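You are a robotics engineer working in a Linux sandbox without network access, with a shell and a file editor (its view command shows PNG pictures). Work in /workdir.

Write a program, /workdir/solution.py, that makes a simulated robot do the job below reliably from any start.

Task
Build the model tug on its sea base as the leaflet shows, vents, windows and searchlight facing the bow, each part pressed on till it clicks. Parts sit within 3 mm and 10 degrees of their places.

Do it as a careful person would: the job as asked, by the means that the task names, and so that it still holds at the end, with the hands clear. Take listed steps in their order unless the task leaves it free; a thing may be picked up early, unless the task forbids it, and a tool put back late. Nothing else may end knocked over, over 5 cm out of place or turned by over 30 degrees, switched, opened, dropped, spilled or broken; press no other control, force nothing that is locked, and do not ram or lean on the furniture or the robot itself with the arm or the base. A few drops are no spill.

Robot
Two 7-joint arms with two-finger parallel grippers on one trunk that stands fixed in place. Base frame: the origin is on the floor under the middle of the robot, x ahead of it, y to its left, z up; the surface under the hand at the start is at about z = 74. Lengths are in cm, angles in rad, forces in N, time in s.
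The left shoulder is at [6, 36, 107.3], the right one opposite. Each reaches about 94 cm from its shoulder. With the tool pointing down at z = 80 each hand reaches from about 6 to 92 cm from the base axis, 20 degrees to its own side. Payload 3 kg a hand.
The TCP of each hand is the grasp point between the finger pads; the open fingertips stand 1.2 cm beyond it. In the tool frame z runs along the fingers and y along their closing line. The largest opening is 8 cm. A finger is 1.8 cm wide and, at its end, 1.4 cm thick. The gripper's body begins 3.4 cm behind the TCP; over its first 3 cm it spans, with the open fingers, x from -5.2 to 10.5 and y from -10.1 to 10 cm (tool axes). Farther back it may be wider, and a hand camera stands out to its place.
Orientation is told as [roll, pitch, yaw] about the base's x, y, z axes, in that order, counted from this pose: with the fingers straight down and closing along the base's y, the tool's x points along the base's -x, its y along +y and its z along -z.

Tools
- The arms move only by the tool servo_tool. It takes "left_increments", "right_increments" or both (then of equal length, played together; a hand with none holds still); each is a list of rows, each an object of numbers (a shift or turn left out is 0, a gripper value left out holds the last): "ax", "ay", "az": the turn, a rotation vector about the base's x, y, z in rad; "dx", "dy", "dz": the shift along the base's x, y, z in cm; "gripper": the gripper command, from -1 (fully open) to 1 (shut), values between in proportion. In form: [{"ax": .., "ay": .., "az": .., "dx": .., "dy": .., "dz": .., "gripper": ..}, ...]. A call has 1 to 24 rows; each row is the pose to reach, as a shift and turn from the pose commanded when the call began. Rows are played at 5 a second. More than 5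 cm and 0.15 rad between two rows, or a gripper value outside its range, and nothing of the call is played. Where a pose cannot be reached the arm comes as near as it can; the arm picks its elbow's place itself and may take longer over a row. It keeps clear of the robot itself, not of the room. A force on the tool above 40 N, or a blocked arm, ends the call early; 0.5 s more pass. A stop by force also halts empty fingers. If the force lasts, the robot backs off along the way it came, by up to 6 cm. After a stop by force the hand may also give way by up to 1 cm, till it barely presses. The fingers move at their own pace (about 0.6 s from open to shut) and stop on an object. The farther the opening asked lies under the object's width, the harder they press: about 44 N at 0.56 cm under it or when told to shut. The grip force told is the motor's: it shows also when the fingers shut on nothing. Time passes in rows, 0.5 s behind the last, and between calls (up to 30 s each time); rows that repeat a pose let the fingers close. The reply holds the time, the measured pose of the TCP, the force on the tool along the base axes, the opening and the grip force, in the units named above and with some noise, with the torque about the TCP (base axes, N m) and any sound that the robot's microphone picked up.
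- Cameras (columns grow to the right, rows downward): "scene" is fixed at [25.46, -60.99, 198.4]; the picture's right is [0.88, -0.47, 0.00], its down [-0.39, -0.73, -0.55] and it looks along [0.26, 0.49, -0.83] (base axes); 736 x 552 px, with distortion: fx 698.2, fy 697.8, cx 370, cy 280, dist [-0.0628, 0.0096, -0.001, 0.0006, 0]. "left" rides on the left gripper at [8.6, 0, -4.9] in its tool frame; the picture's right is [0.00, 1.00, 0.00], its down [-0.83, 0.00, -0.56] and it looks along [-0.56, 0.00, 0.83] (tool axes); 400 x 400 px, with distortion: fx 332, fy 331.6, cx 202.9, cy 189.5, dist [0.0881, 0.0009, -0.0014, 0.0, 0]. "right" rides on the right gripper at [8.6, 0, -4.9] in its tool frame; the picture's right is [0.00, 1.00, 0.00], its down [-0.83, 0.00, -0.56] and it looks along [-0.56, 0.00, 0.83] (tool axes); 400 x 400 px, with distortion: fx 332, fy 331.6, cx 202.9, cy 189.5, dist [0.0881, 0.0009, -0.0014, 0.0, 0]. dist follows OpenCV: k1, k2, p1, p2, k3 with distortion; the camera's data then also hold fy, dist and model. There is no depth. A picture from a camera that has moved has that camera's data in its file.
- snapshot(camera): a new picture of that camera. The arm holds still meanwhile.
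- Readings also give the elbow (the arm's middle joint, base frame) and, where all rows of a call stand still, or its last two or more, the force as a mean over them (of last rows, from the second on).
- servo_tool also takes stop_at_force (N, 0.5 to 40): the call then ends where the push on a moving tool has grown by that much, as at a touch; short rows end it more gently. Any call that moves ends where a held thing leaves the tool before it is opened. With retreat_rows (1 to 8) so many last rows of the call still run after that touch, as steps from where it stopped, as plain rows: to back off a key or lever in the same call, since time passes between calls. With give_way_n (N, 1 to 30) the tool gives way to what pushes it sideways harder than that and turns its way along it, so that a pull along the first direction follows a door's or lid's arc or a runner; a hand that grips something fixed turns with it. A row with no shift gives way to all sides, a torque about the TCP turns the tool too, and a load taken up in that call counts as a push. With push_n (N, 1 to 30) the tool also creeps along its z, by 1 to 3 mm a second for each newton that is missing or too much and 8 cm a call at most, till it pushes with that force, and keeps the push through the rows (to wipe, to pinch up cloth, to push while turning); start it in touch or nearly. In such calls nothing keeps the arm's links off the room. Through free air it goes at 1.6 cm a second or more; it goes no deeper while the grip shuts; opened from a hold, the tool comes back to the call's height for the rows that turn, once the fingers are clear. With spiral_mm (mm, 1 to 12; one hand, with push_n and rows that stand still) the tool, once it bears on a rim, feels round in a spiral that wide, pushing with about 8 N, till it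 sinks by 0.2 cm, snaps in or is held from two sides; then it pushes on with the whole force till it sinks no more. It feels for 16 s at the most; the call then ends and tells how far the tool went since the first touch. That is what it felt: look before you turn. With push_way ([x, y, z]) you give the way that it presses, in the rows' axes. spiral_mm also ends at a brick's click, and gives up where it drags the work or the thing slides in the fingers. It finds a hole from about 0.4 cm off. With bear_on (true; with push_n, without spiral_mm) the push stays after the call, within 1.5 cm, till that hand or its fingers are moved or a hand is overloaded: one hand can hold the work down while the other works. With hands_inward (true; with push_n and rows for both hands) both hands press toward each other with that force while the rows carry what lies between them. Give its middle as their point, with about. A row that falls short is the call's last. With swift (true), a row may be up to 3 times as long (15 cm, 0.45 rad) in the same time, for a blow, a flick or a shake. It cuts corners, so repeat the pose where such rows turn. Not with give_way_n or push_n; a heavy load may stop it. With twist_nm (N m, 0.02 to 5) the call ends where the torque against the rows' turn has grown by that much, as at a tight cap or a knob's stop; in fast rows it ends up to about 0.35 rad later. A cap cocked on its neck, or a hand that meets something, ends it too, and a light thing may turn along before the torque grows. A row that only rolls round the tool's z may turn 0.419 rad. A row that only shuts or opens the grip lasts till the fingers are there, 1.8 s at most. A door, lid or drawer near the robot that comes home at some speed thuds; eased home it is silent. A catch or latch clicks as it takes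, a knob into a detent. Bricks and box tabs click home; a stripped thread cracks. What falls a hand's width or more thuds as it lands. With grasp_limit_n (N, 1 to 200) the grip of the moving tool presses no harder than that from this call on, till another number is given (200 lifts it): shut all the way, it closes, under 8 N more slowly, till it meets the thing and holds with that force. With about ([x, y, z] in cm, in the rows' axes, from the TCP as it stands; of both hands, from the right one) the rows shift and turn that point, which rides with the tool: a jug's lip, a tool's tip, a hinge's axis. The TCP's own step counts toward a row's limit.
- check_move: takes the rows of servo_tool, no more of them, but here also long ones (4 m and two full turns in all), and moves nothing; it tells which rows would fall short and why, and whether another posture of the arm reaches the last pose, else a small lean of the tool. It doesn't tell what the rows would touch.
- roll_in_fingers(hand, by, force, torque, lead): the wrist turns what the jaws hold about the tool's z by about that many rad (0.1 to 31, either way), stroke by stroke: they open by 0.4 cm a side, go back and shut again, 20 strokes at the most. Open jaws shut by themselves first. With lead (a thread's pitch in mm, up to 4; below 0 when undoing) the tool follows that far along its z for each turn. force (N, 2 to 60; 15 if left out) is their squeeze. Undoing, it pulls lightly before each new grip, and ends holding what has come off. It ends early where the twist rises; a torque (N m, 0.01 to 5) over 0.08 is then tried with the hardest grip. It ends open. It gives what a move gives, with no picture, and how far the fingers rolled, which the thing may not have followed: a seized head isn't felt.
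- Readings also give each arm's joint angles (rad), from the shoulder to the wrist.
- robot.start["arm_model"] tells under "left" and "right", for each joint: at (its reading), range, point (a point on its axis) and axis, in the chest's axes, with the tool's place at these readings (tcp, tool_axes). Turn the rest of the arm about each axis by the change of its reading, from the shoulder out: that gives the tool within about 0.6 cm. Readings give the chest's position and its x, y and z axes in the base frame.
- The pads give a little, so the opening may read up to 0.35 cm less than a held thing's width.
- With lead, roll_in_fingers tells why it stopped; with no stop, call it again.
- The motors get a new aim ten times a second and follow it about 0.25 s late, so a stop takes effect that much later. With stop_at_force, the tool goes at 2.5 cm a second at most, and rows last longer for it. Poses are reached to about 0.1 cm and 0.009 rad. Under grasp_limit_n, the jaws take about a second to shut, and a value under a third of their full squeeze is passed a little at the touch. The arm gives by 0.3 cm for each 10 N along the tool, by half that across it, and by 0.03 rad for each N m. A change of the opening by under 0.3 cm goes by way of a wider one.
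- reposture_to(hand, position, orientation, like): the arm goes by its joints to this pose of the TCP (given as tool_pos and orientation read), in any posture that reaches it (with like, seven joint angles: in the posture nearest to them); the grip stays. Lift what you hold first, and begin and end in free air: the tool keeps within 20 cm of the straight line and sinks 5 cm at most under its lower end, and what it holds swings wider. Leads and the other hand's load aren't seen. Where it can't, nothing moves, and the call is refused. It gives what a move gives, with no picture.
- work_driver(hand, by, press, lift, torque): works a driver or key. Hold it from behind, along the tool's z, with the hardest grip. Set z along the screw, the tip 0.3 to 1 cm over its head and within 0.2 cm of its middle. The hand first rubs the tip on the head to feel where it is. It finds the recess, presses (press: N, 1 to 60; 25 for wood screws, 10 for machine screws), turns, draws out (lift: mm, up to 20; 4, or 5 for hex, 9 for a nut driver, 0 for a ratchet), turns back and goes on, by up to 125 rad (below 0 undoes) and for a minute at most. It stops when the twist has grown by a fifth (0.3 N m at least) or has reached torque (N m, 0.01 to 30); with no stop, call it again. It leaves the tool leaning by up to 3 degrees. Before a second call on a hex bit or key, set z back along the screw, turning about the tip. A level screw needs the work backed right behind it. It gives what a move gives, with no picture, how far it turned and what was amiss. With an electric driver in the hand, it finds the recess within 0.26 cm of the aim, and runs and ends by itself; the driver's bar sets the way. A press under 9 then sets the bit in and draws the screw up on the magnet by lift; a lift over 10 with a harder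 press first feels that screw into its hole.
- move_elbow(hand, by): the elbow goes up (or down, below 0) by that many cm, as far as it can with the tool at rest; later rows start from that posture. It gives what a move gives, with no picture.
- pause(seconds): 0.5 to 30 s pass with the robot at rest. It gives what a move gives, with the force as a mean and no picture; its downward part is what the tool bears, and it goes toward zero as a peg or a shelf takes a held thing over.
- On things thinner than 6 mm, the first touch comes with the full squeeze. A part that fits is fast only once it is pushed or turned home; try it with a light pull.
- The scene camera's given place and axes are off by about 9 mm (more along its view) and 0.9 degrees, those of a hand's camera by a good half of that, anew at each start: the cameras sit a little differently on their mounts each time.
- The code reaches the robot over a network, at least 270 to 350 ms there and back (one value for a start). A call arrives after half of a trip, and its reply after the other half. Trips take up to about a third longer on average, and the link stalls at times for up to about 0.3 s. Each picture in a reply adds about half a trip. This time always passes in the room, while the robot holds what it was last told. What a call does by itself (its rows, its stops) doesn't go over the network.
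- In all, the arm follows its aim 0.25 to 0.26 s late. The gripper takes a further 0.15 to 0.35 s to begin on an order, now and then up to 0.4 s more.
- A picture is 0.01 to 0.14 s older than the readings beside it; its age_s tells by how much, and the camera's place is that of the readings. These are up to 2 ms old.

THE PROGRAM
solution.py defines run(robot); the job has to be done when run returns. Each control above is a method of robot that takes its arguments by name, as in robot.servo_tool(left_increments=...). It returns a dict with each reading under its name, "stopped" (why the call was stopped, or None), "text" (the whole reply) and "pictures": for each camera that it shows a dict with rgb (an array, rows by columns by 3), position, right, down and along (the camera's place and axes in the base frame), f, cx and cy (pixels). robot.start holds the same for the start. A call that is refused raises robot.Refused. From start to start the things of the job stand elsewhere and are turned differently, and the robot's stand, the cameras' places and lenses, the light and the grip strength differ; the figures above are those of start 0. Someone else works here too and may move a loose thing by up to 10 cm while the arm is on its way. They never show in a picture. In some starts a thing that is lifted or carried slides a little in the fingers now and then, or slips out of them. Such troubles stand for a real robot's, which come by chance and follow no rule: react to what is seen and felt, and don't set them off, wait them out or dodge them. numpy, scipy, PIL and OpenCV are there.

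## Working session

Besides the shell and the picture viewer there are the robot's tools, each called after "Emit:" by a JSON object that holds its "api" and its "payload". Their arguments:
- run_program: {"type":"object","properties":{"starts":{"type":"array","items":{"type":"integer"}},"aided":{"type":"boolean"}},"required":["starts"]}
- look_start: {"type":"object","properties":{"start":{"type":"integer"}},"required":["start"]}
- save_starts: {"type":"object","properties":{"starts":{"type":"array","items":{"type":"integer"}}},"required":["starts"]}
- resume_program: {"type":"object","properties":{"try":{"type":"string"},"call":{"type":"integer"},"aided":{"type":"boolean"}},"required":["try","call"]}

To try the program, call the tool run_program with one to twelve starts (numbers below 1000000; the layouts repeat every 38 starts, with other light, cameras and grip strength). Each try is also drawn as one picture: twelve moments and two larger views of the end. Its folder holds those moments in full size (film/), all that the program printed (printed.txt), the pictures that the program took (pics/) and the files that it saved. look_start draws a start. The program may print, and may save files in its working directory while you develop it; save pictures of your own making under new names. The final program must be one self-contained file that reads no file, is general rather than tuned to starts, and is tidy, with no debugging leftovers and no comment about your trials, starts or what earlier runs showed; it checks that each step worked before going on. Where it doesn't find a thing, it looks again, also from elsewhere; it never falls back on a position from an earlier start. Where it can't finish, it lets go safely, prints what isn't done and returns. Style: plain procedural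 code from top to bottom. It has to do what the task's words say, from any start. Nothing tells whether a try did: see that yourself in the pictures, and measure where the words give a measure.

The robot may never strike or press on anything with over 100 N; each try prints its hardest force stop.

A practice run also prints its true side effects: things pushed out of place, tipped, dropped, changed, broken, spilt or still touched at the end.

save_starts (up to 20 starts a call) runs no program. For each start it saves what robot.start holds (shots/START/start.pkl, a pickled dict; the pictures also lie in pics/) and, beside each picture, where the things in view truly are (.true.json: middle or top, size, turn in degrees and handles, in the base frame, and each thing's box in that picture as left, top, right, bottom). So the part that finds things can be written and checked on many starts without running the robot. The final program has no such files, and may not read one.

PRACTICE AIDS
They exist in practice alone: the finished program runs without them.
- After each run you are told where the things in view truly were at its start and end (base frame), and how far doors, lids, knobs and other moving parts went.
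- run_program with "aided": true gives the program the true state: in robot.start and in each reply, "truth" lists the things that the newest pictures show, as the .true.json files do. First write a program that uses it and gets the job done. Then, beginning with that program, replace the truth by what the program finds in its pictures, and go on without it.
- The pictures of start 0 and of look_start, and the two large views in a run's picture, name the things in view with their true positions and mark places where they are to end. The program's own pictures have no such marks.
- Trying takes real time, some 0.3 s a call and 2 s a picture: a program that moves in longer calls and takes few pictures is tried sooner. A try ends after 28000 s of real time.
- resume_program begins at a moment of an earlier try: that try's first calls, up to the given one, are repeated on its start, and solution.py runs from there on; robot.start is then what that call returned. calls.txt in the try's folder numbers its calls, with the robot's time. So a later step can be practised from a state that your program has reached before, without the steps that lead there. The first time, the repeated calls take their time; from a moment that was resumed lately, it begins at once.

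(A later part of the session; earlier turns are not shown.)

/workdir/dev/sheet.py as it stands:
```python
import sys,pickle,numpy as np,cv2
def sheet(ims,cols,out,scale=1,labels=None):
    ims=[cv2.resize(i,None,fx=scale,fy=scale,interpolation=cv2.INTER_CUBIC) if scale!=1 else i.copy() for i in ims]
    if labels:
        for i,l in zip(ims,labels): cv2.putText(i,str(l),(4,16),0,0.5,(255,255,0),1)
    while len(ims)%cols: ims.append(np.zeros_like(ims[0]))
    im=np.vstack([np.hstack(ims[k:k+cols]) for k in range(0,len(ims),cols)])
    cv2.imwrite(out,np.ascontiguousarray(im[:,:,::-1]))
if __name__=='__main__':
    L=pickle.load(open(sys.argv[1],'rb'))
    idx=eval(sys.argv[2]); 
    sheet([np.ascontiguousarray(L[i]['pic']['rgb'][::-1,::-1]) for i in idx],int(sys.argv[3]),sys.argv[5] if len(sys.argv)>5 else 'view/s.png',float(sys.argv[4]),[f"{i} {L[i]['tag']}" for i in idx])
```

```bash
cd /workdir && ls && cat src/a_head.py && ls dev runs shots
```

```text
dev
pics
runs
shots
solution.py
src
start0
view
"""Builds the model steam tug on its sea base, in the leaflet's order."""
import cv2
import numpy as np
from scipy.optimize import least_squares
from scipy.spatial import ConvexHull
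from scipy.spatial.transform import Rotation

# Lengths are in cm, angles in rad, forces in N. A pose is a 4 x 4 matrix.
TABLE_Z = 74.0
UP = np.array([0.0, 0.0, 1.0])
TOOL_DOWN = np.diag([-1.0, 1.0, -1.0])


# ---------------------------------------------------------------- poses

def pose_of(position=(0, 0, 0), rotation=np.eye(3)):
    pose = np.eye(4)
    pose[:3, :3], pose[:3, 3] = rotation, position
    return pose


def turn(vector):
    return cv2.Rodrigues(np.asarray(vector, float))[0]


def turn_vector(rotation):
    return Rotation.from_matrix(rotation[:3, :3]).as_rotvec()


def upright(x, y, z, yaw):
    return pose_of((x, y, z), turn(UP * yaw))


def yaw_of(pose):
    return np.arctan2(pose[1, 0], pose[0, 0])


def tilt_of(pose):
    return np.arccos(np.clip(pose[2, 2], -1, 1))


def wrap(angle):
    return (angle + np.pi) % (2 * np.pi) - np.pi


def inverse(pose):
    return pose_of(-pose[:3, :3].T @ pose[:3, 3], pose[:3, :3].T)


def carry(pose, points):
    return np.asarray(points) @ pose[:3, :3].T + pose[:3, 3]


def shifted(pose, shift):
    return pose_of(pose[:3, 3] + shift, pose[:3, :3])


def unit(vectors):
    return vectors / (np.linalg.norm(vectors, axis=-1, keepdims=True) + 1e-12)


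# ---------------------------------------------------------------- shapes

def block(x0, x1, y0, y1, z0, z1):
    return np.array([(x, y, z) for x in (x0, x1) for y in (y0, y1) for z in (z0, z1)], float)


def lathe(profile, axis=2, centre=(0, 0, 0), sides=20):
    """A round body from (place along the axis, radius) pairs."""
    angles = (np.arange(sides) + 0.5) * 2 * np.pi / sides
    rings = [np.c_[r * np.cos(angles), r * np.sin(angles), np.full(sides, h)] for h, r in profile]
    return np.roll(np.vstack(rings), axis + 1, axis=1) + centre


def loft(outline, levels):
    """A body from half an outline and (height, length scale, width scale) levels."""
    ring = np.vstack([outline, np.array(outline) * (1, -1)])
    return np.vstack([np.c_[ring * (sx, sy), np.full(len(ring), z)] for z, sx, sy in levels])


def peg(x, y, z, length, width, height, bevel=0.13, slope=0.25):
    body = block(-length / 2, length / 2, -width / 2, width / 2, 0, height - slope)
    top = block(bevel - length / 2, length / 2 - bevel, bevel - width / 2, width / 2 - bevel, height, height)
    return np.vstack([body, top[::2]]) + (x, y, z)


def make_model(solids):
    """Faces and edges of a thing made of convex solids, each given as (corner points, colour)."""
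    planes, first, colours, edges, corners = [], [], [], [], []
    for points, colour in solids:
        hull = ConvexHull(points)
        alike = np.abs(hull.equations[:, None] - hull.equations[None]).max(2) < 1e-4
        kept, face = np.unique(alike.argmax(1), return_inverse=True)
        face = face + len(planes)
        for i, neighbours in enumerate(hull.neighbors):
            for k, j in enumerate(neighbours):
                if face[i] < face[j]:
                    edges.append([*(np.delete(hull.simplices[i], k) + len(corners)), face[i], face[j]])
        first.append(len(planes))
        planes.extend(hull.equations[kept])
        colours.extend([colour] * len(kept))
        corners.extend(points)
    corners = np.array(corners)
    low, high = corners.min(0), corners.max(0)
    return dict(planes=np.array(planes), first=np.array(first), last=np.r_[first[1:], len(planes)],
                colours=np.array(colours, float), edges=np.array(edges), corners=corners,
                bounds=np.array([[p.min(0), p.max(0)] for p, _ in solids]),
                middle=(low + high) / 2, radius=np.linalg.norm(high - low) / 2, low=low, high=high)


def cast(model, pose, origin, rays):
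    """How far each ray runs till it meets the model, and the face that it meets (-1: none)."""
    start, way = carry(inverse(pose), origin), rays @ pose[:3, :3]
    way = np.where(np.abs(way) < 1e-9, 1e-9, way)
    depth, face = np.full(len(rays), np.inf), np.full(len(rays), -1)
    offset = model["middle"] - start
    near = np.flatnonzero(offset @ offset - (way @ offset) ** 2 < model["radius"] ** 2)
    if len(near) == 0:
        return depth, face
    crossings = (model["bounds"] - start)[None] / way[near, None, None]
    in_box = crossings.min(2).max(2) <= crossings.max(2).min(2)
    for k in np.flatnonzero(in_box.any(0)):
        chosen = near[in_box[:, k]]
        planes = model["planes"][model["first"][k]:model["last"][k]]
        slope = way[chosen] @ planes[:, :3].T
        slope[np.abs(slope) < 1e-9] = 1e-9
        reach = -(planes[:, :3] @ start + planes[:, 3]) / slope
        entries = np.where(slope < 0, reach, -np.inf)
        enter, leave = entries.max(1), np.where(slope > 0, reach, np.inf).min(1)
        hit = (enter < leave) & (enter > 0) & (enter < depth[chosen])
        depth[chosen[hit]] = enter[hit]
        face[chosen[hit]] = entries.argmax(1)[hit] + model["first"][k]
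    return depth, face
dev:
cal0.py
cal13_left.npy
cal13_right.npy
crops.py
e1.py
e2.py
e3.py
e4.py
e5.py
e6.py
explib.py
fit.pkl
fitm.py
kin0.py
ortho.py
overview.py
pmodels.py
sheet.py

runs:
002_start1
003_start13
004_start13
005_start13
006_start13
007_start13
008_start13

shots:
0
1
10
11
12
13
14
15
16
17
18
19
2
3
4
5
6
7
8
9
```

```bash
cd /workdir && cat dev/pmodels.py dev/fitm.py
```

```text
import numpy as np
exec(open('/workdir/src/a_head.py').read())
PEG=(1.75,1.7,1.5); WHITE=(2.5,2.35,2.0); BRASS=(1.9,1.5,0.6); BLACK=(0.45,0.45,0.45)
def m_base(p):
    o=[(-p['lx'],p['a0']),(p['x1'],p['y1']),(p['x2'],p['y2']),(p['x3'],p['ly']),(p['x4'],p['ly']),(p['x5'],p['y5']),(p['x6'],p['y6']),(p['x7'],p['y7']),(p['lx2'],p['a1'])]
    return [(loft(o,[(0,p['sx'],p['sy']),(p['h0'],p['sx'],p['sy'])]),(0.85,0.65,0.55)),
            (loft(o,[(p['h0'],1,1),(p['h'],1,1)]),(0.9,1.5,1.7)),
            (block(-p['nx'],p['nx'],-p['ny'],-7,p['nz0'],p['nz1']),BRASS),
            (peg(p['p1x'],p['py'],p['h'],p['p1l'],p['p1w'],p['ph'],p['bv'],p['sl']),PEG),(peg(p['p2x'],p['py'],p['h'],p['p2l'],p['p1w'],p['ph'],p['bv'],p['sl']),PEG),(peg(p['p3x'],p['p3y'],p['h'],p['p3l'],p['p3l'],p['p3h'],p['bv'],p['sl']),PEG)]
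P_base=dict(lx=15.85,lx2=15.85,ly=6.65,a0=3.6,x1=-15.45,y1=5.1,x2=-14.3,y2=6.25,x3=-12.8,x4=11,x5=12.9,y5=6.2,x6=14.5,y6=4.9,x7=15.5,y7=3.3,a1=1.3,sx=1.04,sy=1.09,h0=1.6,h=2.39,nx=3.5,ny=7.32,nz0=0.25,nz1=1.5,
  p1x=-5,py=1.2,p1l=4,p1w=1.3,ph=0.9,p2x=5.5,p2l=1.3,p3x=9.2,p3y=-4.3,p3l=0.85,p3h=0.7,bv=0.13,sl=0.25)
def m_hull(p):
    xs=[p['xa'],-12.5,-11.7,-10,-8,-5,0,3,5.5,8,10.5,p['xb']]
    o=[(x,p.get(f'w{i}',0.0)) for i,x in enumerate(xs)]
    def lv(z): return (z,1+(p['sx']-1)*(1-z/3),1+(p['sy']-1)*(1-z/3))
    return [(loft(o,[lv(0),lv(p['z1'])]),(0.9,0.3,0.25)),(loft(o,[lv(p['z1']),lv(p['z2'])]),(0.5,0.95,0.55)),(loft(o,[lv(p['z2']),lv(p['z3'])]),(2,1.9,1.7)),
            (loft(o,[lv(p['z3']),lv(p['h'])]),(0.7,1.15,0.75)),(loft(o,[(p['z3'],p['dx'],p['dy']),(p['h']+0.01,p['dx'],p['dy'])]),(1.7,1.35,1.0)),
            (peg(p['p1x'],0,p['h'],p['p1l'],p['p1w'],p['p1h'],p['bv'],p['sl']),PEG),(peg(p['p2x'],0,p['h'],p['p2l'],p['p2w'],p['p2h'],p['bv'],p['sl']),PEG),
            (peg(p['p3x'],0,p['h'],p['p3l'],p['p2w'],p['p2h'],p['bv'],p['sl']),PEG),(peg(p['p4x'],0,p['h'],p['p4l'],p['p4l'],p['p4h'],p['bv'],p['sl']),PEG)]
P_hull=dict(xa=-12.9,xb=12.9,w1=0.8,w2=1.4,w3=2.05,w4=2.5,w5=2.72,w6=2.78,w7=2.75,w8=2.5,w9=1.9,w10=1.05,sx=0.94,sy=0.9,z1=0.7,z2=2.55,z3=2.95,h=3.05,dx=0.98,dy=0.92,
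  p1x=-9.7,p1l=0.85,p1w=1.3,p1h=0.5,p2x=-3.5,p2l=2.8,p2w=1.1,p2h=0.8,p3x=4.2,p3l=1.0,p4x=9.1,p4l=0.6,p4h=0.9,bv=0.13,sl=0.25)
def m_deck(p):
    h=p['h']; w=p['w']
    s=[(block(-p['l'],p['l'],-w,w,0,h),WHITE),(block(p['d0'],p['d1'],-w-0.02,w+0.02,p['dz0'],p['dz1']),(1.3,0.75,0.5))]
    s+=[(lathe([(-w-0.02,p['pr']),(w+0.02,p['pr'])],1,(p['px']+i*p['pd'],0,p['pz']),10),BLACK) for i in range(4)]
    s+=[(peg(p['p1x'],0,h,p['p1l'],p['p1w'],p['p1h'],p['bv'],p['sl']),PEG),(peg(p['p2x'],p['p2y'],h,p['p2l'],p['p2l'],p['p2h'],p['bv'],p['sl']),PEG),(peg(p['p2x'],-p['p2y'],h,p['p2l'],p['p2l'],p['p2h'],p['bv'],p['sl']),PEG),
        (peg(p['p3x'],0,h,p['p3l'],p['p3l'],p['p3h'],p['bv'],p['sl']),PEG),(peg(p['p4x'],0,h,p['p4l'],p['p4w'],p['p4h'],p['bv'],p['sl']),PEG)]
    return s
P_deck=dict(l=6.9,w=1.78,h=2.2,d0=4.1,d1=5.3,dz0=0.1,dz1=1.9,pr=0.3,px=-5.2,pd=2.2,pz=1.25,p1x=-5.1,p1l=1.3,p1w=0.42,p1h=0.5,p2x=-2.2,p2y=1.02,p2l=0.42,p2h=0.7,p3x=1,p3l=0.9,p3h=0.9,p4x=4.7,p4l=1.5,p4w=0.9,p4h=0.6,bv=0.12,sl=0.25)
def m_house(p):
    l,w,h=p['l'],p['w'],p['h']; G=(1.9,2.2,2.2)
    s=[(block(-l,l,-w,w,0,h),(1.5,0.9,0.6)),(block(p['s0'],p['s1'],-w-0.02,w+0.02,p['z0'],p['z1']),G)]
    s+=[(block(0,l+0.02,k*p['fd']-p['fw'],k*p['fd']+p['fw'],p['z0'],p['z1']),G) for k in(-1,0,1)]
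    return s+[(peg(p['px'],0,h,p['pl'],p['pw'],p['ph'],p['bv'],p['sl']),PEG)]
P_house=dict(l=1.6,w=1.68,h=2.6,s0=0.15,s1=1.35,z0=1.3,z1=2.3,fd=1.05,fw=0.4,px=0,pl=1.1,pw=0.75,ph=0.5,bv=0.13,sl=0.25)
def m_roof(p):
    return [(block(-p['l'],p['l'],-p['w'],p['w'],0,p['h']),(1.55,1.6,1.55)),(lathe([(p['h'],0.15),(p['z'],0.15)],2,(p['sx'],0,0),8),BRASS),
            (lathe([(p['x0'],p['r']),(p['x1'],p['r'])],0,(0,0,p['z'])),BRASS),(lathe([(p['x1'],p['r2']),(p['x1']+0.05,p['r2'])],0,(0,0,p['z'])),WHITE)]
P_roof=dict(l=1.95,w=2.0,h=0.9,z=1.8,sx=0.85,x0=0.35,x1=1.35,r=0.48,r2=0.42)
def m_vent(p):
    return [(lathe([(0,p['fr']),(p['fh'],p['fr'])]),WHITE),(lathe([(p['fh'],p['r']),(p['z'],p['r'])]),WHITE),
            (lathe([(p['x0'],p['r0']),(p['x1'],p['r1']),(p['x2'],p['r2']),(p['x3'],p['r3'])],0,(0,0,p['z'])),WHITE),(lathe([(p['x3']-0.1,p['mr']),(p['x3']+0.02,p['mr'])],0,(0,0,p['z'])),(1.6,0.4,0.4))]
P_vent=dict(fr=0.68,fh=0.2,r=0.55,z=3.05,x0=-0.68,r0=0.2,x1=-0.45,r1=0.52,x2=0.0,r2=0.68,x3=0.7,r3=0.75,mr=0.62)
def m_stack(p):
    Y=(2.3,1.75,0.4); r=p['r']
    return [(lathe([(0,p['fr']),(p['fh'],p['fr'])]),Y),(lathe([(p['fh'],r),(p['z3'],r)]),Y),(lathe([(p['z1'],r+0.01),(p['z2'],r+0.01)]),(1.9,0.5,0.4)),(lathe([(p['z3'],p['r2']),(p['h'],p['r2'])]),BLACK)]
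P_stack=dict(fr=1.2,fh=0.25,r=1.05,z1=3.6,z2=4.1,z3=4.6,h=5.8,r2=1.07)
def m_boat(p):
    o=[(-p['l'],0),(-1.2,p['w2']),(-0.6,p['w1']),(0,p['w0']),(0.6,p['w1']),(1.2,p['w2']),(p['l'],0)]
    return [(loft(o,[(0,p['sx'],p['sy']),(p['h'],1,1)]),(2.3,1.25,0.5))]+[(block(k*p['bx']-p['bw'],k*p['bx']+p['bw'],-p['by'],p['by'],p['h'],p['bh']),WHITE) for k in(-1,1)]
P_boat=dict(l=1.7,w2=0.45,w1=0.72,w0=0.78,sx=0.85,sy=0.85,h=1.25,bx=0.6,bw=0.08,by=0.73,bh=1.3)
def m_winch(p):
    return [(block(-p['l'],p['l'],-p['w'],p['w'],0,p['h']),BLACK)]+[(block(-p['cl'],p['cl'],k*p['c0'],k*p['c1'],p['h'],p['ch']),BLACK) for k in(-1,1)]+[(lathe([(-p['c0'],p['r']),(p['c0'],p['r'])],1,(0,0,p['z'])),(2.0,1.65,0.95))]
P_winch=dict(l=1.0,w=1.3,h=0.75,cl=0.8,c0=1.05,c1=1.3,ch=2.1,r=0.55,z=1.45)
def m_mast(p):
    W=(1.55,1.0,0.6)
    return [(block(-p['l'],p['l'],-p['l'],p['l'],0,p['h']),W),(lathe([(p['h'],p['r0']),(p['z1'],p['r1'])],sides=12),W),(lathe([(p['z1'],p['r2']),(p['top'],p['r2'])],sides=12),BRASS),(lathe([(-p['y'],p['r3']),(p['y'],p['r3'])],1,(0,0,p['z']),8),W)]
P_mast=dict(l=0.73,h=1.6,r0=0.36,r1=0.22,z1=9.2,r2=0.27,top=9.7,y=1.7,r3=0.14,z=7.3)
def m_buoy(p):
    Rd=(1.6,0.45,0.4)
    return [(lathe([(0,p['r']),(p['h'],p['r'])]),Rd),(lathe([(p['h'],p['r0']),(p['z1'],p['r1'])]),Rd),(lathe([(p['z1'],p['r2']),(p['top'],p['r2'])],sides=12),WHITE)]
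P_buoy=dict(r=1.13,h=1.2,r0=0.85,r1=0.33,z1=3.2,r2=0.4,top=3.8)
PM={'model sea base':(m_base,P_base),'model hull':(m_hull,P_hull),'deckhouse':(m_deck,P_deck),'wheelhouse':(m_house,P_house),'wheelhouse roof':(m_roof,P_roof),'cowl vent':(m_vent,P_vent),
 'model smokestack':(m_stack,P_stack),'lifeboat':(m_boat,P_boat),'model winch':(m_winch,P_winch),'model mast':(m_mast,P_mast),'model buoy':(m_buoy,P_buoy)}
import sys,json,os
from cal0 import L,T,campose,proj,Kof
from pmodels import *
from sheet import sheet
CAL={'left':np.load('dev/cal13_left.npy'),'right':np.load('dev/cal13_right.npy') if os.path.exists('dev/cal13_right.npy') else np.zeros(10)}
def rays_of(l,c,uv):
    o,R=campose(l,c); f,fy,cx,cy,d=Kof(l,c)
    q=cv2.undistortPoints(uv.reshape(-1,1,2).astype(float),np.array([[f,0,cx],[0,fy,cy],[0,0,1]]),d).reshape(-1,2)
    return unit(np.c_[q,np.ones(len(q))]@R.T)
def shade(m,pose,o,rays):
    d,f=cast(m,pose,o,rays); nz=m['planes'][f,:3]@pose[2,:3]
    return np.where(f[:,None]>=0,m['colours'][f]*(0.6+0.4*nz[:,None]),1.0)
def samples(m,pose,l,c,sp=3):
    o,R=campose(l,c); e=m['edges']; ol=carry(inverse(pose),o)
    front=m['planes'][:,:3]@ol+m['planes'][:,3]>0
    f1,f2=front[e[:,2]],front[e[:,3]]
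    sharp=(m['planes'][e[:,2],:3]*m['planes'][e[:,3],:3]).sum(1)<0.8
    e=e[(f1!=f2)|(f1&f2&sharp)]
    a,b=unit(m['corners'][e[:,0]]-ol),unit(m['corners'][e[:,1]]-ol)
    ln=332*np.linalg.norm(b-a,axis=1)+1e-9; cum=np.r_[0,np.cumsum(ln)]; s=np.arange(sp/2,cum[-1],sp); k=np.searchsorted(cum,s)-1; t=(s-cum[k])/ln[k]
    i,j=e[k,0],e[k,1]
    P=carry(pose,m['corners'][i]*(1-t[:,None])+m['corners'][j]*t[:,None]); uv=proj(l,c,P)
    tg=unit(proj(l,c,P+0.01*unit((m['corners'][j]-m['corners'][i])@pose[:3,:3].T))-uv); n=np.c_[-tg[:,1],tg[:,0]]
    dist=np.linalg.norm(P-o,axis=1); d,_=cast(m,pose,o,unit(P-o))
    ok=(unit(P-o)@R[:,2]>0.7)&(d>dist-0.05)&(uv>6).all(1)&(uv<393).all(1)&~((uv[:,1]>290)&(np.abs(uv[:,0]-200)>125))
    i,j,t,uv,n=i[ok],j[ok],t[ok],uv[ok],n[ok]
    dc=shade(m,pose,o,rays_of(l,c,uv+1.0*n))-shade(m,pose,o,rays_of(l,c,uv-1.0*n))
    ok=np.linalg.norm(dc,axis=1)>0.2
    return i[ok],j[ok],t[ok],uv[ok],n[ok],unit(dc[ok])
def match(l,uv,n,dc,rad):
    im=l['pic']['rgb'].astype(np.float32); s=np.arange(-rad-1,rad+1.01,0.5)
    tg=np.c_[n[:,1],-n[:,0]]; prof=0
    for k in(-1,0,1):
        q=(uv[:,None]+s[None,:,None]*n[:,None]+k*tg[:,None]).astype(np.float32)
        prof=prof+cv2.remap(im,q[...,0],q[...,1],cv2.INTER_CUBIC)/3
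    g=((prof[:,2:]-prof[:,:-2])*dc[:,None]).sum(2); s=s[1:-1]
    peak=(g[:,1:-1]>=g[:,2:])&(g[:,1:-1]>g[:,:-2])
    sc=np.where(peak,g[:,1:-1]*np.exp(-0.5*(s[1:-1]/(0.8*rad))**2),0); k=sc.argmax(1)+1; r=np.arange(len(k))
    off=s[k]+0.25*(g[r,k-1]-g[r,k+1])/np.minimum(g[r,k-1]-2*g[r,k]+g[r,k+1],-1e-6)
    return off,np.clip(sc.max(1)/12,0,1)*(sc.max(1)>3)
def fit(items,cal_free=None,shape=True,rads=(8,5,3,2,2)):
    # items: list of (name,k)
    for rad in rads:
        obs=[]
        for name,k in items:
            m=make_model(PM[name][0](PM[name][1])); pose=upright(*POSE[name,k])
            for li,l in enumerate(L):
                if l['tag'].startswith(f'{name}{k} '):
                    i,j,t,uv,n,dc=samples(m,pose,l,CAL[l['cam']])
                    if len(i)==0: continue
                    off,w=match(l,uv,n,dc,rad); obs.append((name,k,li,i,j,t,uv+off[:,None]*n,n,w))
        names=sorted({n for n,_ in items}) if shape else []
        keys=[(n,q) for n in names for q in PM[n][1]]
        x0=np.r_[[PM[n][1][q] for n,q in keys],np.ravel([np.array(POSE[it])[[0,1,3]] for it in items]),CAL[cal_free][:6] if cal_free else []]
        xp=np.r_[[P0[n][q] for n,q in keys],np.ravel([np.array(POSE0[it])[[0,1,3]] for it in items]),np.zeros(6) if cal_free else []]
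        wp=np.r_[[8.0]*len(keys),[20,20,60]*len(items),[1,1,1,20,20,20] if cal_free else []]
        def put(x):
            for (n,q),v in zip(keys,x): PM[n][1][q]=v
            for a,it in enumerate(items):
                v=x[len(keys)+3*a:][:3]; POSE[it]=(v[0],v[1],74.0,v[2])
            if cal_free: CAL[cal_free][:6]=x[-6:]
        def f(x):
            put(x); V={n:np.vstack([s[0] for s in PM[n][0](PM[n][1])]) for n,_ in items}; r=[]
            for name,k,li,i,j,t,tar,n,w in obs:
                P=carry(upright(*POSE[name,k]),V[name][i]*(1-t[:,None])+V[name][j]*t[:,None])
                r.append(((proj(L[li],CAL[L[li]['cam']],P)-tar)*n).sum(1)*w)
            return np.concatenate(r+[(x-xp)*wp])
        s=least_squares(f,x0,loss='soft_l1',f_scale=0.7,x_scale='jac',max_nfev=8); put(s.x)
    print(items,'mad',np.median(np.abs(s.fun)).round(2),[np.round(np.array(POSE[it])-POSE0[it],3) for it in items])
    for n in names: print('  ',n,' '.join(f'{q}={v:.3f}' for q,v in PM[n][1].items()))
    if cal_free: print(CAL[cal_free].round(4))
def overlay(li,name,k,w=100,sc=2):
    l=L[li]; m=make_model(PM[name][0](PM[name][1])); i,j,t,uv,n,dc=samples(m,upright(*POSE[name,k]),l,CAL[l['cam']],sp=2)
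    im=cv2.resize(l['pic']['rgb'][190-w:190+w,203-w:203+w],None,fx=sc,fy=sc,interpolation=cv2.INTER_CUBIC)
    for u in ((uv-[203-w,190-w]+0.5)*sc-0.5).round().astype(int):
        if (u>=0).all() and (u<im.shape[0]).all(): im[u[1],u[0]]=(0,255,0)
    return np.ascontiguousarray(im[::-1,::-1])
POSE={(n,k):(t['centre'][0],t['centre'][1],74.0,np.radians(t['yaw'])) for n in PM for k,t in enumerate(T[n])}; POSE0=dict(POSE)
P0={n:dict(PM[n][1]) for n in PM}
if __name__=='__main__':
    right=[('cowl vent',0),('cowl vent',1),('model smokestack',0),('lifeboat',0),('model winch',0),('model mast',0)]
    fit(right,'right',False,(14,10,6,4))
    fit(right,'right',True,(5,3,2,2))
    np.save('dev/cal13_right.npy',CAL['right'])
    for n in ('model sea base','model hull','deckhouse','wheelhouse','wheelhouse roof','model buoy'): fit([(n,0)])
    import pickle; pickle.dump(({n:PM[n][1] for n in PM},POSE),open('dev/fit.pkl','wb'))
    sheet([overlay(i,n,k,90,2) for i,n,k in [(3,'wheelhouse roof',0),(6,'wheelhouse roof',0),(14,'wheelhouse',0),(17,'model buoy',0),(59,'cowl vent',0),(75,'cowl vent',1),(79,'model smokestack',0),(85,'lifeboat',0),(94,'model winch',0),(105,'model mast',0)]],5,'view/s.png')
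    sheet([overlay(i,n,k,189,1.6) for i,n,k in [(29,'deckhouse',0),(22,'deckhouse',0),(39,'model hull',0),(41,'model hull',0),(43,'model sea base',0),(49,'model sea base',0)]],3,'view/s2.png')
```

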